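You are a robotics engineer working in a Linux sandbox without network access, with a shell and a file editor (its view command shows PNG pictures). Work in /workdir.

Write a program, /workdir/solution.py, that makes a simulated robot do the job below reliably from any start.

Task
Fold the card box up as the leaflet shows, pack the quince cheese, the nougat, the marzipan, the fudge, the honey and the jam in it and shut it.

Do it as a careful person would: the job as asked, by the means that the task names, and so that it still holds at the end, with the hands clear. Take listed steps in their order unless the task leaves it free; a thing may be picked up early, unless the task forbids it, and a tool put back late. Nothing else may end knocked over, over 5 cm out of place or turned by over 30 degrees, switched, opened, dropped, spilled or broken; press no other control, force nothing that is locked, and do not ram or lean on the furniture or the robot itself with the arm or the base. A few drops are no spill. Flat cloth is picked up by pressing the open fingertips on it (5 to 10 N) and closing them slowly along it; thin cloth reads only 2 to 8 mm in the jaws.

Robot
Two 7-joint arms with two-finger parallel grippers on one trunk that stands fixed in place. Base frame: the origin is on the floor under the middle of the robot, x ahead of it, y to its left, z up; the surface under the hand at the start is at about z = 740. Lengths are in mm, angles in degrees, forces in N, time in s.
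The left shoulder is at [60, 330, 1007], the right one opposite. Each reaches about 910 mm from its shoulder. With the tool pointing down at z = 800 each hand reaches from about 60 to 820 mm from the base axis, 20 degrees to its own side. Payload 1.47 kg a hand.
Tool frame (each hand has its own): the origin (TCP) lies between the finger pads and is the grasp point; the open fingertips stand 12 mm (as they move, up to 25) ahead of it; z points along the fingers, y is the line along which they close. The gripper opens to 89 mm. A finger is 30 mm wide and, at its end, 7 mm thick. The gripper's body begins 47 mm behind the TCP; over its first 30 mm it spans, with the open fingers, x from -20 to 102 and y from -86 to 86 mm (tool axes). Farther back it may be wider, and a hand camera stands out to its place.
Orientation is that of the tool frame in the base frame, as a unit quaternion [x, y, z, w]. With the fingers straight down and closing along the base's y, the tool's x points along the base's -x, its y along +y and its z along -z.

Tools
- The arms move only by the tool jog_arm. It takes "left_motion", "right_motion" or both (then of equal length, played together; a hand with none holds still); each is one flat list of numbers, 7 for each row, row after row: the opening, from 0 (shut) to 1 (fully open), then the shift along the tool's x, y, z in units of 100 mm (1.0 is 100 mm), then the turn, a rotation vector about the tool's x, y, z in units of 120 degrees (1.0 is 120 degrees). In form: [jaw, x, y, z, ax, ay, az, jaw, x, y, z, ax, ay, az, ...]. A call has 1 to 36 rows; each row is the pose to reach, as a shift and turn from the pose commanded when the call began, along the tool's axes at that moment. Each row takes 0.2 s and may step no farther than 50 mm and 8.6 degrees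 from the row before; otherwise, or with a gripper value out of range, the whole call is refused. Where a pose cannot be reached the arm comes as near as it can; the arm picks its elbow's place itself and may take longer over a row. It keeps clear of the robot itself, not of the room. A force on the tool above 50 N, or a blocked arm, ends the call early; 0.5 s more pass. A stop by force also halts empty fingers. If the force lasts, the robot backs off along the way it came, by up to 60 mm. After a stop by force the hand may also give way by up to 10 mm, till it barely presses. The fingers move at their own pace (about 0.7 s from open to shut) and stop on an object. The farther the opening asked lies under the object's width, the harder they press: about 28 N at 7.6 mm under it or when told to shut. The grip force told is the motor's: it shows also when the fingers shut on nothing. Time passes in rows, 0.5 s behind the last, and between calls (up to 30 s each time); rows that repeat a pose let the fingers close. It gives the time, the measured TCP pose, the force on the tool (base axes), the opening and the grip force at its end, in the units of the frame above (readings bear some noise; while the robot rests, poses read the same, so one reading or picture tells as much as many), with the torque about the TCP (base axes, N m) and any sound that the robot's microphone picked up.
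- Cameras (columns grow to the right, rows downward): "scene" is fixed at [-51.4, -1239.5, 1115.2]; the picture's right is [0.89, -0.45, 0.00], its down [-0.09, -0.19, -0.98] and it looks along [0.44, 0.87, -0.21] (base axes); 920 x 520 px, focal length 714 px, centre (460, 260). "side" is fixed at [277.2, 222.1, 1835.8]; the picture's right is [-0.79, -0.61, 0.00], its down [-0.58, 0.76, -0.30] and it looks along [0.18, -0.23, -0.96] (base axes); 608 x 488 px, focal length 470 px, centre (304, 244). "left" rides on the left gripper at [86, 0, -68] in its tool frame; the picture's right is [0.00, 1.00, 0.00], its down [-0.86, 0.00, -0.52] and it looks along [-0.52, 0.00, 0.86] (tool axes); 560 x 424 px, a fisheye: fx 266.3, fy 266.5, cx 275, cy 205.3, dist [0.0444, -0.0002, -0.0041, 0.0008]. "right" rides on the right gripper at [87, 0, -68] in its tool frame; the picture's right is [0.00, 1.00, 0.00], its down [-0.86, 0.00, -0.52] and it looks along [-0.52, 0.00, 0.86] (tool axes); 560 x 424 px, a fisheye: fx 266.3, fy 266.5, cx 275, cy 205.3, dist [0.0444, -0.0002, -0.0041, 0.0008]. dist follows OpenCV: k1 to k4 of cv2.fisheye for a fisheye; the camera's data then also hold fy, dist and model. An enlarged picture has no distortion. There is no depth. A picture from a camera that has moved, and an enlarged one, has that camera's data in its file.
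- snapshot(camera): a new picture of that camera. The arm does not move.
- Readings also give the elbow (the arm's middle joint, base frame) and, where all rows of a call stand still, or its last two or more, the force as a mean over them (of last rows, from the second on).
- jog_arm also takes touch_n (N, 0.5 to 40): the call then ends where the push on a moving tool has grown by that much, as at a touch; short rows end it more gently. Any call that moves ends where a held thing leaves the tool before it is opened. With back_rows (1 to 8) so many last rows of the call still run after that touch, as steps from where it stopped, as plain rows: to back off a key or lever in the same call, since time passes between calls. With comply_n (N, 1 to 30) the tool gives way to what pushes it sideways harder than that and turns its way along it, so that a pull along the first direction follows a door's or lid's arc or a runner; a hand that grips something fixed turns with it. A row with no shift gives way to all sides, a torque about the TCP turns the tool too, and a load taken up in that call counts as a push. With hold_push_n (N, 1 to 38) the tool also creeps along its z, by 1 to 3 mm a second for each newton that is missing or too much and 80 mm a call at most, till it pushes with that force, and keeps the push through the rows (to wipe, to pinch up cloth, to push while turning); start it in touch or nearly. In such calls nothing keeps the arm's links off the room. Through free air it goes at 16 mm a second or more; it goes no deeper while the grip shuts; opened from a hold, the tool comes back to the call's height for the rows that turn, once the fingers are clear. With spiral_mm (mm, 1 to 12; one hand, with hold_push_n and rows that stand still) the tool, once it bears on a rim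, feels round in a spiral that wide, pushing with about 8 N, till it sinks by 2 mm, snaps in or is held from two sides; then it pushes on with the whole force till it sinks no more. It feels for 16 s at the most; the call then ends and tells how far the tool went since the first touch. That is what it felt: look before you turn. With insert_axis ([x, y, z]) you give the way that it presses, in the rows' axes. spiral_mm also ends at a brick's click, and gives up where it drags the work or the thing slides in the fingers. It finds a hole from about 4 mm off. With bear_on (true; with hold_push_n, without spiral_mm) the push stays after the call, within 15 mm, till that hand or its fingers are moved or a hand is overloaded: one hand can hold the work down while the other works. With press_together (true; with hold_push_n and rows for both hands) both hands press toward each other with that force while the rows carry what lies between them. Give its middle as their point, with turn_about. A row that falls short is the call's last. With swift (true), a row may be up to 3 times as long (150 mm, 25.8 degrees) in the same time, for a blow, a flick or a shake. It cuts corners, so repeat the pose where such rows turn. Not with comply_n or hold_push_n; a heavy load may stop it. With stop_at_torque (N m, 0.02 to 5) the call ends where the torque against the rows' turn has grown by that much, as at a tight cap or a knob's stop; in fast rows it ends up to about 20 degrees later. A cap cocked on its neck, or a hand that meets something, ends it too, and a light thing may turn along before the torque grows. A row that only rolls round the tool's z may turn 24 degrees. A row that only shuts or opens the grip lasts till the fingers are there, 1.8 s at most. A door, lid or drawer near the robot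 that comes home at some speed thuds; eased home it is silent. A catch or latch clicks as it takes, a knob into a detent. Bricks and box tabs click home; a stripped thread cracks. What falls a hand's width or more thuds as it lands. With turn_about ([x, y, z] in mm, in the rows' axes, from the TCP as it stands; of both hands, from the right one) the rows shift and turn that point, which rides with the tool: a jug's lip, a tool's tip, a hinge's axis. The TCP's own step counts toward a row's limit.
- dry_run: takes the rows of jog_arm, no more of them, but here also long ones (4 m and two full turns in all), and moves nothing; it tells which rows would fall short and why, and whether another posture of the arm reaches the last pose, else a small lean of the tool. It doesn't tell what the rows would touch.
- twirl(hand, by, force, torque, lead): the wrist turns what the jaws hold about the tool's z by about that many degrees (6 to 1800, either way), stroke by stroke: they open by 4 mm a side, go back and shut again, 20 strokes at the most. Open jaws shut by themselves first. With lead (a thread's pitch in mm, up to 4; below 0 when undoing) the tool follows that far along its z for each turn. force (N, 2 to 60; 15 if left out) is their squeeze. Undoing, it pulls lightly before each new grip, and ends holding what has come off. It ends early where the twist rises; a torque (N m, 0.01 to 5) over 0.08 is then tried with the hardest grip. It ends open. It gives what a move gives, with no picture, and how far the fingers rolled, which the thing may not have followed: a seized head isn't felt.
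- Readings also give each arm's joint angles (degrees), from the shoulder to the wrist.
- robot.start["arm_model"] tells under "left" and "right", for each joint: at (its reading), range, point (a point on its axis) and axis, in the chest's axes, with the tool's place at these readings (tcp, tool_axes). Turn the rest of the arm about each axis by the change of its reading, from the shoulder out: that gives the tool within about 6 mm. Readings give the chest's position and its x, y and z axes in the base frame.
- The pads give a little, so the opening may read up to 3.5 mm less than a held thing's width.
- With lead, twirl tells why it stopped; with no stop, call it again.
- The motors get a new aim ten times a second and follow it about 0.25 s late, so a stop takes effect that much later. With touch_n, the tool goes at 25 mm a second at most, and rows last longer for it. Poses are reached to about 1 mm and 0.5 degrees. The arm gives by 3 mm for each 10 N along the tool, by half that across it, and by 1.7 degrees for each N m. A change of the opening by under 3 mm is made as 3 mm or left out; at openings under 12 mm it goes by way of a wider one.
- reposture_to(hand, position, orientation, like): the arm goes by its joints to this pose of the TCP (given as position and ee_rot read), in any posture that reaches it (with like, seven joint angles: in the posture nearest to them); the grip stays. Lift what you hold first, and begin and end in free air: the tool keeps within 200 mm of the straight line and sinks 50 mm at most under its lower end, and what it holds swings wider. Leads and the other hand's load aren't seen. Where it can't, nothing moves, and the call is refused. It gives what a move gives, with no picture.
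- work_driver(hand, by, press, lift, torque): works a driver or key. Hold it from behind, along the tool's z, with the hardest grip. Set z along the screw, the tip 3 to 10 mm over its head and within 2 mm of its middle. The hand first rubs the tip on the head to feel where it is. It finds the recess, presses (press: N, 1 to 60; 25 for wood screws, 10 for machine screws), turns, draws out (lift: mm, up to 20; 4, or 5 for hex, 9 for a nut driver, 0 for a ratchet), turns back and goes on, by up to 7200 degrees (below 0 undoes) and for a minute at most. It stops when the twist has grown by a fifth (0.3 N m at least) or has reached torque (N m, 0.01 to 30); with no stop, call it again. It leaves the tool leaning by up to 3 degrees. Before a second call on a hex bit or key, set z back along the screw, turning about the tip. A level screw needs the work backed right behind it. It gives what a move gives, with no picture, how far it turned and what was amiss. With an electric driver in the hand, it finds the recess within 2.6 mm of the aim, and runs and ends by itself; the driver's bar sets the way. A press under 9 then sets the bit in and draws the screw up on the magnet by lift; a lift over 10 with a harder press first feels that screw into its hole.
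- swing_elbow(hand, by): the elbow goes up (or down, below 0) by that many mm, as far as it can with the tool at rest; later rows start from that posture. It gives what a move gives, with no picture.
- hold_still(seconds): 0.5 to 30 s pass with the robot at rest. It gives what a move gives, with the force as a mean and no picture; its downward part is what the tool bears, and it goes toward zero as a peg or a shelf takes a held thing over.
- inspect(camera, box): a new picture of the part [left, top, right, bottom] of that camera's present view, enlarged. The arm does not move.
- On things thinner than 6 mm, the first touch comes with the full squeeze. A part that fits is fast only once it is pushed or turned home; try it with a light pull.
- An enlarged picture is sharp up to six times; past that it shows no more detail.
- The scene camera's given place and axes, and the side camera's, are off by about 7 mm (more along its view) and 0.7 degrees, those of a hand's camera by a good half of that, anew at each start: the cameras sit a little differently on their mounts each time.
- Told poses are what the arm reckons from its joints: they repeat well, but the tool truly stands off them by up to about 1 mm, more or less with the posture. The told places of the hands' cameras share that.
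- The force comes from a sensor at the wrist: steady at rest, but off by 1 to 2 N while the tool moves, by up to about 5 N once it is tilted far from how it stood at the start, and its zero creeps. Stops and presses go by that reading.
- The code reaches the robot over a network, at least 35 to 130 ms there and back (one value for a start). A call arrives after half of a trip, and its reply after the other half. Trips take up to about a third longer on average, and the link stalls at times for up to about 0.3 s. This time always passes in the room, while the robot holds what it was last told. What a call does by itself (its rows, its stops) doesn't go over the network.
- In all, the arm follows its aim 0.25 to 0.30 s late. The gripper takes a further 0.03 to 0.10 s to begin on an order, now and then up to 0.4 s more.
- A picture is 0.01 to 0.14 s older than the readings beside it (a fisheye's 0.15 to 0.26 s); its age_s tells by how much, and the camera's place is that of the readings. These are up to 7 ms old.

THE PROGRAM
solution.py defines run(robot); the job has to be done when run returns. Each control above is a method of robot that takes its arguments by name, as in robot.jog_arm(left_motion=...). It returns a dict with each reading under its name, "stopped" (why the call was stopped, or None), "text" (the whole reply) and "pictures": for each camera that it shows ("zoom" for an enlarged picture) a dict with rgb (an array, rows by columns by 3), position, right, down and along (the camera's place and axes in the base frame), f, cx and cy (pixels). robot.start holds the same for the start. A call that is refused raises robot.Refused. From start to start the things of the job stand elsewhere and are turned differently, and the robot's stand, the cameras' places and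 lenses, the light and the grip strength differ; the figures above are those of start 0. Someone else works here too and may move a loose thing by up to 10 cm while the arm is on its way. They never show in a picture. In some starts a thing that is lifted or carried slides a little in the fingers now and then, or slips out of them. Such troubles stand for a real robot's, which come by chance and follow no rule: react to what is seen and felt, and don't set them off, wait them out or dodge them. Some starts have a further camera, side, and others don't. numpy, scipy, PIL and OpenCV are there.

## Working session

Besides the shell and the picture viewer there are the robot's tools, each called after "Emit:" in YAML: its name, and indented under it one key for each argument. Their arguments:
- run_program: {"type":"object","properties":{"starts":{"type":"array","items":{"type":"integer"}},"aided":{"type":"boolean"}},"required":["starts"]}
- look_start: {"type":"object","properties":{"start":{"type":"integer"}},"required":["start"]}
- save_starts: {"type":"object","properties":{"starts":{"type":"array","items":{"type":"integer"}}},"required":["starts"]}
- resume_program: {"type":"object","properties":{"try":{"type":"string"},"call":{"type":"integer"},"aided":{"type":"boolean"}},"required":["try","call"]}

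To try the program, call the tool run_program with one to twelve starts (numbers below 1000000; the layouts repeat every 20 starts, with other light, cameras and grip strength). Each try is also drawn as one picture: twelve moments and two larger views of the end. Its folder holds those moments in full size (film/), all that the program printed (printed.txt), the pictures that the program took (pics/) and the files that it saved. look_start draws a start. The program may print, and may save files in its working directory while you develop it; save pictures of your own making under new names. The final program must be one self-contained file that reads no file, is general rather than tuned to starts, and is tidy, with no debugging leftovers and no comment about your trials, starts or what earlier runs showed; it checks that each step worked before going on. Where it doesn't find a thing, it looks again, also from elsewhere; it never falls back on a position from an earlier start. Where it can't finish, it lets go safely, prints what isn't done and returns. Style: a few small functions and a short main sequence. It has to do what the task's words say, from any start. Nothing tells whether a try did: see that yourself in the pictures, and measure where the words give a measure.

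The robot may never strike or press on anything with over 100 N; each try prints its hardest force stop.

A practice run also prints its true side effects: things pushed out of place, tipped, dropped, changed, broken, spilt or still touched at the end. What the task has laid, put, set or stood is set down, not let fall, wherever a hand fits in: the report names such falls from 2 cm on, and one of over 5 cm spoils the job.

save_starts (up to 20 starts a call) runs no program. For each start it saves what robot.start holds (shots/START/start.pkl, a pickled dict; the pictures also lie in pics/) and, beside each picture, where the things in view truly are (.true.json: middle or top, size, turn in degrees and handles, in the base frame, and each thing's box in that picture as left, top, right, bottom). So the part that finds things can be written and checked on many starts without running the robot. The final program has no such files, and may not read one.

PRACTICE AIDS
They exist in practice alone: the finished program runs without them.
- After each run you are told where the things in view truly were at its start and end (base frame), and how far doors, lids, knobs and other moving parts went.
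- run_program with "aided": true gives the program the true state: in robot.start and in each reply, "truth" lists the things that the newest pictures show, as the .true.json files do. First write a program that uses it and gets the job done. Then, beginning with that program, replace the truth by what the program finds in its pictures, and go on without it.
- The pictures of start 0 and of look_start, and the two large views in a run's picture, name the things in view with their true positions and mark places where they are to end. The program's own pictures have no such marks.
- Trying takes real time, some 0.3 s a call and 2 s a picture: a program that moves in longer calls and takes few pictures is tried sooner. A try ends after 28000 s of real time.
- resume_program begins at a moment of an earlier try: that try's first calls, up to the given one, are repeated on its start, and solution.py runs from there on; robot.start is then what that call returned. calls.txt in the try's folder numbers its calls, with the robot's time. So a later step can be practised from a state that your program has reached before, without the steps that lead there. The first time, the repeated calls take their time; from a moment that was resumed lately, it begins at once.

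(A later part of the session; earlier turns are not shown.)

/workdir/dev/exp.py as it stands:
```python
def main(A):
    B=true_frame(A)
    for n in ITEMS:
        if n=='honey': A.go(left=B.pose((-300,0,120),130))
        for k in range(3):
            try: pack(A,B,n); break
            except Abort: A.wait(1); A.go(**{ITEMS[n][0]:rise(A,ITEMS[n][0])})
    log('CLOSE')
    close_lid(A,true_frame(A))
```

```bash
cd /workdir; for r in 036 037 038 039 040; do echo == $r; d=$(ls -d runs/$r* | head -1); ls $d | tr '\n' ' ' | cut -c1-300; echo; cat $d/log.txt 2>/dev/null | tail -22 | cut -c1-190; done
```

```text
== 036
calls.txt data.txt film film.png full.txt log.txt pics printed.txt solution.py z_023_abort.png 

#1 t64 to hold | (420,18)y0 Lbe=-13 Ls=86 Rbe=-13 Rs=86 | L:w0 R:w60 
#2 t65 touch | (420,18)y0 Lbe=-13 Ls=86 Rbe=-13 Rs=86 | L:e(-1,-1,-1)F(-2,-0,13)w0 R:w60 
#3 t66 hold | (420,18)y0 Lbe=-13 Ls=86 Rbe=-13 Rs=86 | L:F(-1,1,27)w0 R:w60 
#4 t69  | (420,18)y0 Lbe=-13 Ls=86 Rbe=-13 Rfe=-13 Rs=86 | L:F(-1,1,27)w0 R:w0 
#5 t71 ear30 | (420,18)y0 Lbe=-13 Ls=86 Rbe=-13 Rfe=34 | L:F(-0,1,26)w0 R:w0 
#6 t75 ear90 | (420,18)y0 Lbe=-13 Ls=86 Rbe=-13 Rfe=117 Rs=84 | L:F(-0,1,27)w0 R:e(1,-1,0)F(0,-1,0)w26 
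#7 t76 earend | (420,18)y0 Lbe=-13 Ls=86 Rbe=-13 Rfe=149 Rs=86 | L:F(-0,1,27)w0 R:w22 
#8 t78 earback | (420,18)y0 Lbe=-13 Ls=86 Rbe=-13 Rfe=90 Rs=84 | L:F(-1,1,27)w0 R:e(1,-2,0)w25 
#9 t79 earoff | (420,18)y0 Lbe=-13 Ls=86 Rbe=-13 Rfe=78 | L:F(-1,1,27)w0 R:e(0,-2,-0)w25 
#10 t80 earfree | (420,18)y0 Lbe=-13 Ls=86 Rbe=-13 Rfe=78 Rs=84 | L:F(-0,1,27)w0 R:e(-0,-2,1)w25 
#11 t83  | (420,18)y0 Lbe=-13 Lfe=-13 Ls=86 Rbe=-13 Rs=84 | L:F(-1,1,28)w0 R:w0 
#12 t85 ear30 | (420,18)y0 Lbe=-13 Lfe=34 Ls=86 Rbe=-13 | L:F(-1,1,27)w0 R:e(0,-2,-0)w0 
#13 t89 ear90 | (420,18)y0 Lbe=-13 Lfe=112 Ls=86 Rbe=-13 Rs=84 | L:F(-0,1,27)w0 R:e(0,-1,-1)F(-1,-1,-1)w26 
#14 t90 earend | (420,18)y0 Lbe=-13 Lfe=147 Ls=87 Rbe=-13 Rs=84 | L:F(-0,1,27)w0 R:w22 
#15 t92 earback | (420,18)y0 Lbe=-13 Lfe=91 Ls=86 Rbe=-13 | L:F(-0,1,27)w0 R:w26 
#16 t93 earoff | (420,18)y0 Lbe=-13 Lfe=74 Ls=86 Rbe=-13 | L:F(-1,1,27)w0 R:w26 
#17 t94 earfree | (420,18)y0 Lbe=-13 Lfe=74 Ls=86 Rbe=-13 Rs=84 | L:F(0,1,27)w0 R:w26 
#18 t97 to edge | (420,18)y0 Lbe=-13 Lfe=74 Rbe=-13 Rfe=78 | L:F(-0,1,27)w0 R:w86 
#19 t99 load | (420,18)y0 Lbe=-13 Lfe=74 Rbe=-13 Rfe=78 | L:F(1,13,27)w0 R:e(0,2,-1)F(0,-17,1)w89 
#20 t101 lift | (420,18)y0 iw=16 Lbe=-13 Lfe=74 Rbe=-13 Rfe=78 wt=29 | L:F(-0,6,28)w0 R:F(0,-10,4)w89 
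#21 t103 knee90 | (421,24)y0 fw=3 iw=56 Lbe=-13 Lfe=74 Ls=86 Rfe=78 wt=18 | L:F(-1,2,4)w0 R:e(2,-7,8)F(1,-1,-0)w87 stopped in row 3 (right hand): the force on the tool passed 
ABORT knee90
== 037
calls.txt data.txt film film.png full.txt log.txt pics printed.txt solution.py z_006_abort.png 

#1 t95  | (418,20)y0 Lbe=-13 Lfe=74 Ls=86 Rbe=-13 Rs=84 | L:e(-6,2,-12)w0 R:w26 
#2 t96 to hold | (418,19)y0 Lbe=-13 Lfe=74 Ls=86 Rbe=-13 Rs=84 | L:e(-6,1,-9)F(-1,-0,5)w0 R:w26 
#3 t98 touch | (418,19)y0 Lbe=-13 Lfe=74 Ls=86 Rbe=-13 Rs=84 | L:e(-6,1,-2)F(-8,6,44)w0 R:w26 
#4 t99 hold | (418,19)y0 Lbe=-13 Lfe=74 Ls=86 Rbe=-13 Rs=84 | L:e(2,0,1)F(-1,1,5)w0 R:w26 stopped in row 1 (left hand): the force on the tool passed i
ABORT hold
== 038
calls.txt data.txt film film.png full.txt log.txt pics printed.txt solution.py z_011_over.png z_017_lift.png z_021_close.png z_025_flat.png z_028_down.png z_030_down.png z_032_pinch.png z_036_done.png 

#6 t104 load | (418,19)y0 Lbe=-13 Lfe=74 Rbe=-13 Rfe=78 | L:F(1,12,29)w0 R:e(0,2,-1)F(2,-19,2)w89 
#7 t107 lift | (418,19)y0 iw=71 Lbe=-13 Lfe=74 Rbe=-13 Rfe=78 wt=12 | L:F(1,2,29)w0 R:e(-0,2,1)F(-3,-5,10)w89 
#8 t108 knee90 | (418,19)y0 iw=86 Lbe=-13 Lfe=74 Rbe=-13 Rfe=78 wt=13 | L:F(1,2,29)w0 R:e(0,2,1)F(-0,-3,3)w88 
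#9 t109 over | (418,19)y0 fw=4 iw=121 Lbe=-13 Lfe=74 Rbe=-13 Rfe=78 wt=13 | L:F(0,3,30)w0 R:e(-1,1,-2)F(1,-3,2)w87 
#12 t114 wait | (418,19)y0 fw=4 iw=122 Lbe=-13 Lfe=74 Rbe=-13 Rfe=78 wt=13 | L:F(0,2,29)w0 R:e(-1,1,-2)F(1,-3,1)w87 
#13 t115 back | (418,19)y0 iw=70 Lbe=-13 Lfe=74 Rbe=-13 Rfe=78 wt=4 | L:F(1,-0,28)w0 R:w86 
#14 t116 to edge | (418,19)y0 iw=74 Lbe=-13 Lfe=74 Rbe=-13 Rfe=78 wt=5 | L:F(1,-0,28)w0 R:w86 
#15 t118 load | (418,19)y0 iw=83 Lbe=-13 Lfe=74 Rbe=-13 Rfe=78 wt=5 | L:F(-1,12,32)w0 R:e(0,-1,-1)F(2,-22,3)w89 
#16 t120 lift | (418,20)y0 fw=60 iw=70 Lbe=-13 Lfe=82 Rbe=-13 Rfe=83 wt=6 | L:F(-0,5,30)w0 R:F(-0,-8,8)w89 
#18 t121 up | (418,20)y0 fw=87 iw=70 Lbe=-13 Lfe=89 Rbe=-13 Rfe=89 wt=4 | L:F(-0,4,30)w0 R:e(-0,2,1)F(0,-3,2)w87 
#19 t123 lean | (418,20)y0 fw=86 iw=70 Lbe=-13 Lfe=89 Rbe=-13 Rfe=89 wt=4 | L:F(-1,5,30)w0 R:e(0,2,0)F(1,-2,-1)w87 
#20 t124 close | (418,20)y0 fw=88 iw=70 Lbe=-13 Lfe=89 Rbe=-13 Rfe=89 wt=4 | L:F(-0,4,30)w0 R:e(-0,2,1)F(1,-2,2)w68 
#22 t126 150 | (418,20)y0 fw=86 iw=70 Lbe=-13 Lfe=89 Rbe=-13 Rfe=89 wt=4 | L:F(-0,4,30)w0 R:F(0,-2,0)w54 
#23 t127 165 | (418,20)y0 fw=88 iw=76 Lbe=-13 Lfe=89 Rbe=-13 Rfe=89 wt=5 | L:F(-0,4,31)w0 R:e(-1,2,-1)F(0,-1,1)w49 
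#24 t128 180 | (418,20)y0 fw=87 iw=90 Lbe=-13 Lfe=89 Rbe=-13 Rfe=89 wt=7 | L:F(-0,4,30)w0 R:e(-2,2,-2)F(0,-1,1)w43 
#26 t129 195 | (418,20)y0 fw=90 iw=98 Lbe=-13 Lfe=92 Rbe=-13 Rfe=90 wt=4 | L:F(0,4,29)w0 R:e(-2,4,1)F(-2,2,12)w40 
#27 t130 220 | (418,20)y0 fw=90 iw=108 Lbe=-13 Lfe=91 Rbe=-13 Rfe=91 wt=10 | L:F(0,3,30)w0 R:e(-1,4,5)F(-5,-3,19)w33 
#29 t131 250 | (418,20)y0 fw=90 iw=111 Lbe=-13 Lfe=91 Rbe=-13 Rfe=91 wt=13 | L:F(1,4,29)w0 R:e(-1,7,14)F(-13,-2,37)w31 
#31 t133 pinch | (418,20)y0 fw=89 iw=114 Lbe=-13 Lfe=90 Rbe=-13 Rfe=90 wt=29 | L:F(1,4,28)w0 R:e(-1,7,15)F(-13,-2,42)w26 
#33 t135 open | (418,20)y0 fw=90 iw=120 Lbe=-13 Lfe=90 Rbe=-13 Rfe=90 wt=31 | L:F(0,4,30)w0 R:e(1,5,4)F(-1,4,9)w30 
#34 t136 free | (418,19)y0 fw=50 iw=71 Lbe=-13 Lfe=84 Rbe=-13 Rfe=84 wt=13 | L:F(-0,4,30)w0 R:w30 
#35 t138 free | (415,20)y0 fw=50 iw=71 Lfe=84 Rbe=-13 Rfe=84 Rs=86 wt=13 | L:w0 R:w30 
== 039
calls.txt data.txt film film.png full.txt log.txt pics printed.txt solution.py z_019_close.png z_023_flat.png z_026_down.png z_028_down.png z_030_pinch.png z_034_done.png 

#6 t104 load | (418,19)y0 Lbe=-13 Lfe=74 Rbe=-13 Rfe=78 | L:F(0,12,32)w0 R:e(0,2,-1)F(2,-19,2)w89 
#7 t107 lift | (418,19)y0 iw=16 Lbe=-13 Lfe=74 Rbe=-13 Rfe=78 wt=61 | L:F(0,1,29)w0 R:e(0,1,3)F(-3,-6,9)w89 
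#8 t108 knee90 | (418,19)y0 fw=3 iw=13 Lbe=-13 Lfe=74 Rbe=-13 Rfe=78 wt=75 | L:F(1,2,29)w0 R:e(0,2,1)F(0,-4,3)w88 
#9 t109 over | (418,19)y0 fw=4 iw=12 Lbe=-13 Lfe=74 Rbe=-13 Rfe=78 wt=116 | L:F(1,2,29)w0 R:e(-1,1,-1)F(0,-3,2)w87 
#10 t114 wait | (418,19)y0 fw=4 iw=11 Lbe=-13 Lfe=74 Rbe=-13 Rfe=78 wt=117 | L:F(1,2,29)w0 R:e(-1,1,-1)F(0,-3,2)w87 
#11 t115 back | (418,19)y0 iw=3 Lbe=-13 Lfe=74 Rbe=-13 Rfe=78 wt=66 | L:F(1,-0,28)w0 R:w86 
#12 t116 to edge | (418,19)y0 iw=3 Lbe=-13 Lfe=74 Rbe=-13 Rfe=78 wt=67 | L:F(0,-0,29)w0 R:w86 
#13 t118 load | (418,19)y0 iw=5 Lbe=-13 Lfe=74 Rbe=-13 Rfe=78 wt=88 | L:F(-1,12,33)w0 R:e(0,5,-0)F(3,-10,2)w89 
#14 t120 lift | (418,20)y0 fw=66 iw=3 Lbe=-13 Lfe=83 Rbe=-13 Rfe=84 wt=70 | L:F(-0,4,30)w0 R:e(0,2,-0)F(1,-6,5)w88 
#15 t121 up | (418,20)y0 fw=86 iw=3 Lbe=-13 Lfe=97 Rbe=-13 Rfe=95 wt=61 | L:F(-0,5,30)w0 R:e(0,2,0)F(1,-3,1)w87 
#16 t123 lean | (418,20)y0 fw=86 iw=3 Lbe=-13 Lfe=96 Rbe=-13 Rfe=94 wt=60 | L:F(-0,5,30)w0 R:e(-0,2,-0)F(-1,-3,-1)w87 
#17 t124 close | (418,20)y0 fw=87 iw=3 Lbe=-13 Lfe=96 Rbe=-13 Rfe=95 wt=58 | L:F(-0,5,30)w0 R:e(-0,2,0)F(-0,-3,2)w68 
#20 t126 150 | (418,20)y0 fw=86 iw=3 Lbe=-13 Lfe=93 Rbe=-13 Rfe=91 wt=58 | L:F(-0,4,30)w0 R:F(0,-3,1)w54 
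#21 t127 165 | (418,20)y0 fw=88 iw=7 Lbe=-13 Lfe=98 Rbe=-13 Rfe=94 wt=66 | L:F(-0,5,31)w0 R:e(-1,3,-0)F(1,-2,2)w49 
#22 t128 180 | (418,20)y0 fw=87 iw=7 Lbe=-13 Lfe=97 Rbe=-13 Rfe=93 wt=82 | L:F(-0,4,30)w0 R:e(-1,1,-2)F(0,-1,2)w43 
#24 t129 195 | (418,20)y0 fw=88 iw=7 Lbe=-13 Lfe=90 Rbe=-13 Rfe=91 wt=96 | L:F(-0,3,29)w0 R:e(-1,1,-2)F(2,0,2)w37 
#25 t130 220 | (418,20)y0 fw=88 iw=25 Lbe=-13 Lfe=90 Rbe=-13 Rfe=90 wt=98 | L:F(-0,4,30)w0 R:e(-2,1,1)F(-2,-2,11)w30 
#27 t131 250 | (418,20)y0 fw=89 iw=60 Lbe=-13 Lfe=90 Rbe=-13 Rfe=90 wt=98 | L:F(-0,4,30)w0 R:e(-0,0,2)F(-1,-3,12)w19 
#29 t133 pinch | (418,20)y0 fw=89 iw=62 Lbe=-13 Lfe=90 Rbe=-13 Rfe=90 wt=97 | L:F(0,4,29)w0 R:e(-1,4,10)F(-8,-3,27)w19 
#31 t135 open | (418,19)y0 fw=89 iw=60 Lbe=-13 Lfe=90 Rbe=-13 Rfe=90 wt=97 | L:F(-0,4,30)w0 R:e(-1,2,1)F(1,3,3)w30 
#32 t136 free | (417,20)y0 fw=50 iw=32 Lbe=-13 Lfe=84 Rbe=-13 Rfe=84 wt=67 | L:F(-1,5,30)w0 R:w30 
#33 t137 free | (415,20)y0 fw=50 iw=32 Lfe=84 Rbe=-13 Rfe=84 Rs=86 wt=67 | L:w0 R:w30 
== 040
calls.txt data.txt film film.png full.txt log.txt pics printed.txt solution.py z_006_pinch.png z_010_pinch.png z_012_pinch.png z_015_done.png 

#1 t132 low | (418,20)y0 fw=89 iw=56 Lbe=-13 Lfe=90 Rbe=-13 Rfe=90 wt=98 | L:F(-0,4,30)w0 R:e(1,0,2)F(0,-1,5)w30 
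#2 t133 26 | (418,20)y0 fw=89 iw=59 Lbe=-13 Lfe=90 Rbe=-13 Rfe=90 wt=98 | L:F(-0,4,30)w0 R:e(1,1,1)F(0,-1,4)w28 
#3 t134 22 | (418,20)y0 fw=89 iw=62 Lbe=-13 Lfe=90 Rbe=-13 Rfe=90 wt=97 | L:F(-0,4,30)w0 R:e(1,2,1)F(0,1,2)w26 
#4 t136 18 | (418,19)y0 fw=89 iw=64 Lbe=-13 Lfe=90 Rbe=-13 Rfe=90 wt=96 | L:F(-0,4,30)w0 R:e(1,3,0)F(2,6,-2)w25 
#7 t138 14 | (417,19)y-1 fw=89 iw=81 Lbe=-13 Lfe=90 Rbe=-13 Rfe=90 wt=84 | L:F(0,3,29)w0 R:e(0,2,-1)F(1,5,-3)w21 
#8 t139 8 | (417,19)y-1 fw=89 iw=88 Lbe=-13 Lfe=90 Rbe=-13 Rfe=90 wt=80 | L:F(0,2,30)w0 R:e(0,2,-1)F(0,4,-1)w19 
#9 t140 0 | (417,18)y-1 fw=89 iw=93 Lbe=-13 Lfe=90 Rbe=-13 Rfe=90 wt=77 | L:F(-0,2,29)w0 R:e(0,2,-1)F(1,6,-3)w18 
#11 t142 up | (417,18)y-1 TILT1 fw=90 iw=110 Lbe=-13 Lfe=90 Rbe=-13 Rfe=90 wt=70 | L:F(-1,3,31)w0 R:e(0,-1,-3)F(1,2,-7)w10 
#13 t143 open | (417,18)y-1 fw=90 iw=97 Lbe=-13 Lfe=90 Rbe=-13 Rfe=90 wt=82 | L:F(-0,2,30)w0 R:w30  heard: click, click
#14 t144 free | (417,18)y-1 fw=90 iw=97 Lbe=-13 Ls=90 Rbe=-13 Rfe=90 wt=82 | L:F(-0,2,30)w0 R:e(2,-1,-0)w30 
```

```bash
cd /workdir; sed -n 8,13p dev/steps.py; sed -n 66,82p dev/steps.py; grep -n "hold(" runs/039_start11/solution.py | tail -4; awk '/^#18[5-9] |^#19[0-3] /{p=1} /^#194 /{p=0} p' runs/060_start11/full.txt | grep -v -E "chest|^$" | cut -c1-330 | tail -60
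```

```text
def hold(A,B,h,at,lean,f=30,yaw=0):
    P=lambda z,push=(0,0,0): B.pose((*at,z),yaw,lean,push=push)
    A.go(**{h:[P(100),P(14)]},tag='to hold'); A.go(**{h:[P(5.5),P(5.5,(0,0,-18))]},speed=40,tag='touch')
    m=A.measured(h); keep=lambda side: Pose(m.p,A.cmd[h].R,0,B.R@(V(0,0,-f)+side))
    A.go(**{h:keep(0)},tag='hold')
    return keep
def roll(A,B):
    out=V(0,-1,0); hinge=V(0,-91.5,0); W=86
    PA=lambda a,z,w=W,le=5,push=(0,0): B.pose(hinge-out*a+Z*z,0,out*le,w,out,(0,*push))
    def S(a,aB,zB,le,push=(3,0)): return PA(a,zB-(aB-a)*np.tan(np.radians(le)),(aB-a)/cs(le)[0],le,push)
    A.go(right=[PA(-15,46,W,12,(5,1)),PA(-5,44,W,20,(5,0))],speed=60,tag='up')
    A.go(right=[PA(-5,44,W,le,(4,0)) for le in (32,45,58)],speed=60,tag='lean')
    A.go(right=[PA(-5,44,w,58,(4,0)) for w in (76,68,68)],speed=60,tag='close'); A.zoom('close',B.P(0,-90,40))
    A.go(right=[S(-5,34,82,44)],speed=40,tag='150')
    A.go(right=[S(-5,36,70,33,(3,-2))],speed=40,tag='165')
    A.go(right=[S(-5,35,60,24,(2,-4))],speed=40,tag='180'); A.zoom('flat',B.P(0,-90,40))
    A.go(right=[S(-4,32,50,14,(2,-5))],speed=40,tag='195')
    A.go(right=[S(-3,25,38,4,(2,-5))],speed=40,tag='220'); A.zoom('down',B.P(0,-90,40))
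    A.go(right=[S(-2,16,26,0,(1,-3))],speed=40,tag='250'); A.zoom('down',B.P(0,-90,40))
    PC=lambda a,z,w,le=0: B.pose(hinge-out*a+Z*z,0,out*le,w)
    A.go(right=[PC(3.5,18,0)]*4,speed=30,tag='pinch'); A.zoom('pinch',B.P(0,-90,40))
    A.go(right=[PC(3.5,18,30)]*3,speed=30,tag='open')
    A.go(right=rise(A,'right'),tag='free'); A.go(left=rise(A,'left'),tag='free'); A.zoom('done',B.P(0,-90,40))
144:def hold(A,B,h,at,lean,f=30,yaw=0):
164:    keep=hold(A,B,'left',(-s*66,35),(-s*12,20))
222:    keep=hold(A,B,'left',(0,60),(0,28),32)
left joints allow a turn about the tool's z of: [130.0, -210.0]
right joints allow a turn about the tool's z of: [160.0, -250.0]
#191 jog_arm time_s: 353.7
left_position: [422.7, 92.9, 764.8]
left_ee_rot: [0.967, -0.007, 0.005, 0.254]
left_ft_force: [-3.1, 2.4, 37.9]
left_wrist_torque: [-0.4, 0.24, -0.02]
left_gripper_width: 0.0
left_gripper_force: 22.9
left_joint angles: [48.4, 15.4, -21.6, 140.1, 74.2, 32.5, -39.6]
left_elbow: [157.0, 250.1, 1277.1]
right_position: [420.0, -61.3, 805.2]
right_ee_rot: [0.999, -0.007, 0.002, -0.037]
right_ft_force: [-3.5, -2.9, 12.8]
right_wrist_torque: [-0.06, 0.15, -0.04]
right_gripper_width: 30.2
right_gripper_force: 7.4
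right_joint angles: [28.7, 10.4, 7.0, 135.1, 3.8, 32.0, 33.1]
right_elbow: [148.0, -274.0, 1286.0]
left joints allow a turn about the tool's z of: [130.0, -210.0]
right joints allow a turn about the tool's z of: [150.0, -250.0]
#192 jog_arm time_s: 354.7
left_position: [422.7, 93.0, 764.8]
left_ee_rot: [0.967, -0.007, 0.005, 0.254]
left_ft_force: [-2.4, 0.9, 37.5]
left_wrist_torque: [-0.42, 0.22, 0.01]
left_gripper_width: 0.0
left_gripper_force: 22.5
left_joint angles: [48.4, 15.3, -21.6, 140.2, 74.4, 32.5, -39.9]
left_elbow: [157.0, 250.1, 1277.1]
right_position: [421.4, -63.5, 794.8]
right_ee_rot: [1.0, -0.008, 0.004, -0.004]
right_ft_force: [-2.1, -1.6, 11.2]
right_wrist_torque: [-0.02, 0.12, -0.03]
right_gripper_width: 19.4
right_gripper_force: 5.9
right_joint angles: [30.8, 12.7, 5.4, 133.4, -1.9, 33.4, 38.6]
right_elbow: [156.9, -267.0, 1281.2]
left joints allow a turn about the tool's z of: [130.0, -210.0]
right joints allow a turn about the tool's z of: [180.0, -250.0]
#193 jog_arm time_s: 359.5
left_position: [422.4, 93.1, 765.9]
left_ee_rot: [0.966, -0.009, 0.003, 0.257]
left_ft_force: [-1.9, 1.2, 4.1]
left_wrist_torque: [-0.1, -0.01, -0.03]
left_gripper_width: 0.0
left_gripper_force: 22.6
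left_joint angles: [48.1, 15.0, -21.5, 140.2, 73.8, 32.9, -39.7]
left_elbow: [157.0, 251.1, 1276.9]
right_position: [420.8, -65.5, 777.9]
right_ee_rot: [1.0, -0.008, 0.002, -0.002]
right_ft_force: [0.7, 0.4, -0.1]
right_wrist_torque: [-0.05, 0.1, 0.0]
right_gripper_width: 30.2
right_gripper_force: 0.0
right_joint angles: [30.8, 14.9, 5.2, 133.8, -2.5, 31.1, 38.9]
right_elbow: [166.0, -260.9, 1276.9]
right joints allow a turn about the tool's z of: [180.0, -250.0]
stops so far: 1, the hardest at 50 N
stopped in row 22 (left hand): the force on the tool passed its limit at 50 N (the readings are from after the stop); the commanded pose is now the measured one
```

```bash
cd /workdir; ls runs/060_start11/ runs/060_start11/pics | tr '\n' ' ' | cut -c1-1500; tail -45 runs/060_start11/calls.txt | head -14 | cut -c1-200
```

```text
runs/060_start11/: calls.txt film film.png full.txt log.txt pics printed.txt shots.pkl solution.py z_194_print.png z_221_print.png  runs/060_start11/pics: 000_left.json 000_left.png 000_right.json 000_right.png 000_scene.json 000_scene.png 000_side.json 000_side.png 012_left.json 012_left.png 015_left.json 015_left.png 019_left.json 019_left.png 022_left.json 022_left.png 026_left.json 026_left.png 029_left.json 029_left.png 036_right.json 036_right.png 039_right.json 039_right.png 043_right.json 043_right.png 046_right.json 046_right.png 050_right.json 050_right.png 053_right.json 053_right.png 065_right.json 065_right.png 082_left.json 082_left.png 084_right.json 084_right.png 111_left.json 111_left.png 114_right.json 114_right.png 139_left.json 139_left.png 142_right.json 142_right.png 161_left.json 161_left.png 164_right.json 164_right.png 183_left.json 183_left.png 185_right.json 185_right.png 206_left.json 206_left.png 208_right.json 208_right.png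 229_zoom.json 229_zoom.png 236_left.json 236_left.png 238_right.json 238_right.png 246_left.json 246_left.png 248_right.json 248_right.png 254_left.json 254_left.png 256_right.json 256_right.png 257_zoom.json 257_zoom.png 
181 337.4 s reposture_to
182 338.6 s jog_arm
183 341.0 s jog_arm
184 343.6 s jog_arm
185 346.8 s jog_arm
186 347.8 s jog_arm
187 348.9 s jog_arm
188 349.9 s jog_arm
189 351.7 s jog_arm
190 352.7 s jog_arm
191 353.7 s jog_arm
192 354.7 s jog_arm
193 359.5 s jog_arm
194 359.6 s inspect
```

```bash
cd /workdir; awk '/^#17[6-9] /{p=1} /^#194 /{p=0} p' runs/060_start11/full.txt | grep -E "^#|left_position|left_ft_force|left_joint|left_wrist|left_ee|stopped|heard|kept|clear" | cut -c1-200 | paste -sd' ' | sed 's/#/\n#/g; s/left_//g; s/jog_arm time_s//g'; echo; awk '/^#7 /{p=1} /^#15 /{p=0} p' runs/040_start11/full.txt | grep -E "^#|left_position|left_ft_force|left_joint|left_wrist|left_ee|stopped|heard|kept|clear" | cut -c1-200 | paste -sd' ' | sed 's/#/\n#/g; s/left_//g; s/jog_arm time_s//g' | head -5
```

```text
#176 reposture_to time_s: 330.1 position: [422.5, 91.3, 861.5] ee_rot: [0.97, -0.006, -0.002, 0.242] ft_force: [0.0, 0.7, -0.4] wrist_torque: [-0.13, -0.01, -0.02] joint angles: [46.6, -2.2, -21.3, 142.6, 45.1, 35.9, -11.8] 
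#177 : 331.3 position: [423.0, 91.7, 776.0] ee_rot: [0.97, -0.006, -0.001, 0.243] ft_force: [0.1, 0.3, -0.3] wrist_torque: [-0.08, -0.01, -0.03] joint angles: [50.8, 13.4, -23.7, 140.4, 68.5, 32.4, -33.5] 
#178 : 332.7 position: [422.4, 92.2, 765.4] ee_rot: [0.969, -0.006, 0.001, 0.247] ft_force: [-1.3, -0.2, 14.5] wrist_torque: [-0.18, 0.04, -0.04] joint angles: [49.8, 15.3, -22.6, 140.0, 72.6, 32.3, -37.6] 
#179 : 333.5 position: [422.3, 92.4, 765.1] ee_rot: [0.968, -0.006, 0.004, 0.251] ft_force: [-0.5, -2.1, 21.9] wrist_torque: [-0.3, 0.08, 0.02] joint angles: [49.5, 15.3, -22.4, 140.1, 73.6, 32.4, -38.8] 
#180 : 334.3 position: [422.2, 92.4, 764.6] ee_rot: [0.967, -0.007, 0.005, 0.256] ft_force: [-2.0, -1.3, 33.8] wrist_torque: [-0.45, 0.19, 0.04] joint angles: [49.1, 15.4, -22.2, 140.2, 74.6, 32.7, -39.9] 
#181 reposture_to time_s: 337.4 position: [422.2, 92.5, 764.6] ee_rot: [0.967, -0.007, 0.004, 0.256] ft_force: [-2.1, -1.6, 34.1] wrist_torque: [-0.4, 0.19, 0.03] joint angles: [49.0, 15.4, -22.2, 140.1, 74.5, 32.8, -39.9] 
#182 : 338.6 position: [422.2, 92.5, 764.6] ee_rot: [0.967, -0.007, 0.004, 0.256] ft_force: [-2.1, -1.6, 34.2] wrist_torque: [-0.43, 0.22, 0.03] joint angles: [49.0, 15.4, -22.2, 140.1, 74.5, 32.8, -39.9] 
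#183 : 341.0 position: [422.2, 92.2, 764.7] ee_rot: [0.968, -0.006, 0.005, 0.25] ft_force: [-1.0, 8.2, 32.7] wrist_torque: [-0.2, 0.14, -0.21] joint angles: [49.4, 15.3, -22.2, 140.2, 73.5, 32.1, -38.6] 
#184 : 343.6 position: [422.2, 92.4, 764.7] ee_rot: [0.968, -0.007, 0.004, 0.252] ft_force: [-1.1, 3.4, 33.6] wrist_torque: [-0.31, 0.21, -0.1] joint angles: [49.2, 15.3, -22.1, 140.2, 74.0, 32.3, -39.2] 
#185 : 346.8 position: [422.3, 92.5, 764.6] ee_rot: [0.967, -0.007, 0.005, 0.254] ft_force: [-2.6, 2.1, 35.4] wrist_torque: [-0.38, 0.21, 0.0] joint angles: [49.0, 15.4, -22.1, 140.1, 74.2, 32.6, -39.4] 
#186 : 347.8 position: [422.3, 92.6, 764.6] ee_rot: [0.967, -0.007, 0.005, 0.255] ft_force: [-1.6, 0.3, 34.8] wrist_torque: [-0.39, 0.2, 0.0] joint angles: [48.9, 15.3, -22.1, 140.2, 74.4, 32.6, -39.7] 
#187 : 348.9 position: [422.3, 92.6, 764.6] ee_rot: [0.967, -0.007, 0.005, 0.255] ft_force: [-2.4, 0.8, 35.7] wrist_torque: [-0.38, 0.18, 0.04] joint angles: [48.9, 15.4, -22.0, 140.2, 74.4, 32.6, -39.7] 
#188 : 349.9 position: [422.3, 92.6, 764.6] ee_rot: [0.967, -0.007, 0.005, 0.255] ft_force: [-1.3, 0.1, 34.2] wrist_torque: [-0.39, 0.17, 0.01] joint angles: [48.9, 15.3, -22.0, 140.2, 74.4, 32.6, -39.7] 
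#189 : 351.7 position: [422.5, 93.1, 766.2] ee_rot: [0.967, -0.006, 0.004, 0.256] ft_force: [-1.9, 1.9, 3.7] wrist_torque: [-0.11, 0.04, -0.05] joint angles: [48.6, 15.0, -21.9, 140.3, 74.1, 32.7, -39.5] stopped in row 2 (right hand): the held thing left the tool; the commanded pose is now the measured one 
#190 : 352.7 position: [422.6, 92.9, 764.8] ee_rot: [0.967, -0.007, 0.005, 0.254] ft_force: [-2.9, 2.4, 38.0] wrist_torque: [-0.4, 0.26, -0.04] joint angles: [48.5, 15.3, -21.7, 140.2, 74.1, 32.4, -39.5] 
#191 : 353.7 position: [422.7, 92.9, 764.8] ee_rot: [0.967, -0.007, 0.005, 0.254] ft_force: [-3.1, 2.4, 37.9] wrist_torque: [-0.4, 0.24, -0.02] joint angles: [48.4, 15.4, -21.6, 140.1, 74.2, 32.5, -39.6] 
#192 : 354.7 position: [422.7, 93.0, 764.8] ee_rot: [0.967, -0.007, 0.005, 0.254] ft_force: [-2.4, 0.9, 37.5] wrist_torque: [-0.42, 0.22, 0.01] joint angles: [48.4, 15.3, -21.6, 140.2, 74.4, 32.5, -39.9] 
#193 : 359.5 position: [422.4, 93.1, 765.9] ee_rot: [0.966, -0.009, 0.003, 0.257] ft_force: [-1.9, 1.2, 4.1] wrist_torque: [-0.1, -0.01, -0.03] joint angles: [48.1, 15.0, -21.5, 140.2, 73.8, 32.9, -39.7] stopped in row 22 (left hand): the force on the tool passed its limit at 50 N (the readings are from after the stop); the commanded pose is now the measured one


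#7 : 137.6 position: [418.0, 89.0, 765.0] ee_rot: [0.0, 0.97, -0.244, 0.001] ft_force: [0.0, 2.8, 29.4] wrist_torque: [-0.27, -0.01, -0.03] joint angles: [136.3, -34.4, -118.0, 147.0, -15.7, 9.0, -152.9] 
#8 : 138.6 position: [417.9, 88.9, 765.0] ee_rot: [0.0, 0.97, -0.244, 0.001] ft_force: [0.2, 2.5, 29.8] wrist_torque: [-0.23, 0.03, -0.06] joint angles: [136.3, -34.4, -118.0, 147.0, -15.7, 9.0, -152.9] 
#9 : 139.8 position: [417.9, 88.8, 765.0] ee_rot: [0.0, 0.97, -0.244, 0.001] ft_force: [-0.1, 2.2, 29.6] wrist_torque: [-0.24, 0.02, 0.0] joint angles: [136.3, -34.5, -118.0, 147.0, -15.7, 9.0, -152.9] 
#10 inspect 6.38 times; it has an f, cx and cy of its own 
```

```bash
cd /workdir; for s in 11 0; do ls -l --time-style=full-iso runs/060_start$s runs/060_start$s/pics | awk '{print $7,$9}' | grep -E "left.png|film.png|log.txt|solution" | cut -c1-8,19- | tr '\n' ' '; echo; done; grep -E "snapshot" runs/060_start11/calls.txt | tr '\n' ' '; uptime; ps aux --sort=-%cpu | head -5 | cut -c1-150
```

```text
00:00:00 film.png 13:15:47 log.txt 12:57:30 solution.py 00:00:00 000_left.png 00:00:00 012_left.png 00:00:00 015_left.png 00:00:00 019_left.png 00:00:00 022_left.png 00:00:00 026_left.png 00:00:00 029_left.png 00:00:00 082_left.png 00:00:00 111_left.png 00:00:00 139_left.png 00:00:00 161_left.png 00:00:00 183_left.png 00:00:00 206_left.png 00:00:00 236_left.png 00:00:00 246_left.png 00:00:00 254_left.png 
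00:00:00 film.png 13:16:56 log.txt 12:57:32 solution.py 00:00:00 000_left.png 00:00:00 012_left.png 00:00:00 015_left.png 00:00:00 019_left.png 00:00:00 023_left.png 00:00:00 026_left.png 00:00:00 030_left.png 00:00:00 066_left.png 00:00:00 080_left.png 00:00:00 093_left.png 00:00:00 109_left.png 00:00:00 126_left.png 00:00:00 142_left.png 00:00:00 170_left.png 00:00:00 196_left.png 00:00:00 217_left.png 00:00:00 238_left.png 00:00:00 261_left.png 00:00:00 279_left.png 
9 23.3 s snapshot 12 26.2 s snapshot 15 29.8 s snapshot 18 33.4 s snapshot 21 37.4 s snapshot 24 39.9 s snapshot 29 48.7 s snapshot 32 51.8 s snapshot 35 55.4 s snapshot 38 59.0 s snapshot 41 63.1 s snapshot 44 66.4 s snapshot 53 98.1 s snapshot 66 121.5 s snapshot 68 122.7 s snapshot 90 170.3 s snapshot 92 171.5 s snapshot 114 214.8 s snapshot 116 216.0 s snapshot 133 253.3 s snapshot 135 254.5 s snapshot 152 287.7 s snapshot 154 288.9 s snapshot 173 325.2 s snapshot 175 326.4 s snapshot 201 370.7 s snapshot 203 371.8 s snapshot 210 381.9 s snapshot 212 383.2 s snapshot 218 390.7 s snapshot 220 391.9 s snapshot  13:20:03 up  7:17,  0 users,  load average: 0.02, 0.05, 0.08
USER       PID %CPU %MEM    VSZ   RSS TTY      STAT START   TIME COMMAND
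root      7198  0.2  0.0      0     0 ?        I    12:11   0:10 [kdamond.0]
root         1  0.2  0.3  65372 13452 ?        S<Ll 06:03   1:00 /process_api --firecracker-init --addr 0.0.0.0:2024 --max-ws-buffer-size 32768 --bloc
root      7774  0.0  0.0      0     0 ?        I    13:16   0:00 [kworker/1:0-events]
```

```bash
cd /workdir; cat dev/off.py; cat src/exp.py; sed -n '/^def experiment/,$p' runs/040_start11/solution.py | head -30; tail -22 runs/040_start11/solution.py | cut -c1-200
```

```text
import sys,pickle,glob,os,time
os.chdir('/workdir/tmp')
exec(''.join(open(f).read() for f in sorted(glob.glob('/workdir/src/[a-e]_*.py'))))
np.set_printoptions(precision=1,suppress=True,linewidth=220)
def load(run):
    S=pickle.load(open(f'/workdir/runs/{run}/shots.pkl','rb')); cams={h:Camera() for h in SIDE}
    return S,cams,[Picture(s[3],cams[s[2]]) for s in S]
def tbox(T):
    b=T['card box']; yaw=b['yaw']
    return Frame(vec(*b['centre'][:2],740),yaw)
def draw(p,box,reach=3):
    im=cv2.resize(p.data['rgb'][:,:,::-1],None,fx=1,fy=1).copy(); f,sp,n,_=card_edges(p,box,reach)
    for q in p.pixels(np.vstack(card_faces(box)[1::2])): 
        if abs(q).max()<2000: cv2.circle(im,tuple(q.round().astype(int)),0,(0,0,255))
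    for q in sp: cv2.circle(im,tuple(q.round().astype(int)),1,(0,255,0),-1)
    return im
def sheet(ims,n=4,k=1):
    ims=list(ims); ims+=[ims[0]*0]*(-len(ims)%n); cv2.imwrite('m.png',cv2.resize(np.vstack([np.hstack(ims[i:i+n]) for i in range(0,len(ims),n)]),None,fx=k,fy=k,interpolation=cv2.INTER_AREA))
def believed(s): return Frame(s[5][0],s[5][1],s[5][2])
def withcam(s): return Picture(s[3],Camera(s[5][3],s[5][4]))
def classes(p): return np.dstack([p.table*255,p.lit*90,p.card*255]).astype(np.uint8)

def experiment(robot):
    A=Arms(robot); T=Frame(vec(0,0,740))
    for h,e in SIDE.items(): A.travel(h,T.pose((330,e*430,310),e*30))
    A.go(left=replace(A.sent['left'],opening=0),right=replace(A.sent['right'],opening=0))
    for h,e in SIDE.items():
        A.snapshot(h)
        for x,y,z,yaw in ((330,130,310,-10),(480,120,280,90),(470,150,280,180),(470,250,280,270),(440,40,110,270),(440,0,110,90)):
            A.travel(h,T.pose((x,e*y,z),e*yaw)); A.snapshot(h)
        A.travel(h,T.pose((330,e*430,310),e*30))
    A.go(right=[S(-5,36,70,33,(3,-2))],speed=40,tag='165')
    A.go(right=[S(-5,35,60,24,(2,-4))],speed=40,tag='180'); A.zoom('flat',B.P(0,-90,40))
    A.go(right=[S(-4,32,50,14,(2,-5))],speed=40,tag='195')
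    A.go(right=[S(-3,25,38,4,(2,-5))],speed=40,tag='220'); A.zoom('down',B.P(0,-90,40))
    A.go(right=[S(-2,16,26,0,(1,-3))],speed=40,tag='250'); A.zoom('down',B.P(0,-90,40))
    PC=lambda a,z,w,le=0: B.pose(hinge-out*a+Z*z,0,out*le,w)
    A.go(right=[PC(3.5,18,0)]*4,speed=30,tag='pinch'); A.zoom('pinch',B.P(0,-90,40))
    A.go(right=[PC(3.5,18,30)]*3,speed=30,tag='open')
    A.go(right=rise(A,'right'),tag='free'); A.go(left=rise(A,'left'),tag='free'); A.zoom('done',B.P(0,-90,40))
def main(A):
    B=true_frame(A); out=V(0,-1,0); hinge=V(0,-91.5,0)
    PA=lambda a,z,w,le=0,push=(0,0): B.pose(hinge-out*a+Z*z,0,out*le,w,out,(0,*push))
    A.go(right=[PA(-3,20,27),PA(-3,12,31),PA(-3,8,31)],speed=30,tag='low')
    A.go(right=[PA(-2,8,26)]*2,speed=30,tag='26')
    A.go(right=[PA(-2,8,22)]*2,speed=30,tag='22')
    A.go(right=[PA(-2,9,18)]*2,speed=30,tag='18'); A.zoom('pinch',B.P(0,-90,40))
    A.go(right=[PA(-2,10,14)]*2,speed=30,tag='14')
    A.go(right=[PA(0,11,8)]*2,speed=30,tag='8')
    A.go(right=[PA(3,11,0)]*3,speed=30,tag='0'); A.zoom('pinch',B.P(0,-90,40))
    A.go(right=[PA(3,16,0)]*3,speed=30,tag='up'); A.zoom('pinch',B.P(0,-90,40))
    A.go(right=[PA(-12,14,30)]*3,speed=30,tag='open')
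    A.go(right=rise(A,'right'),tag='free'); A.zoom('done',B.P(0,-90,40))
```

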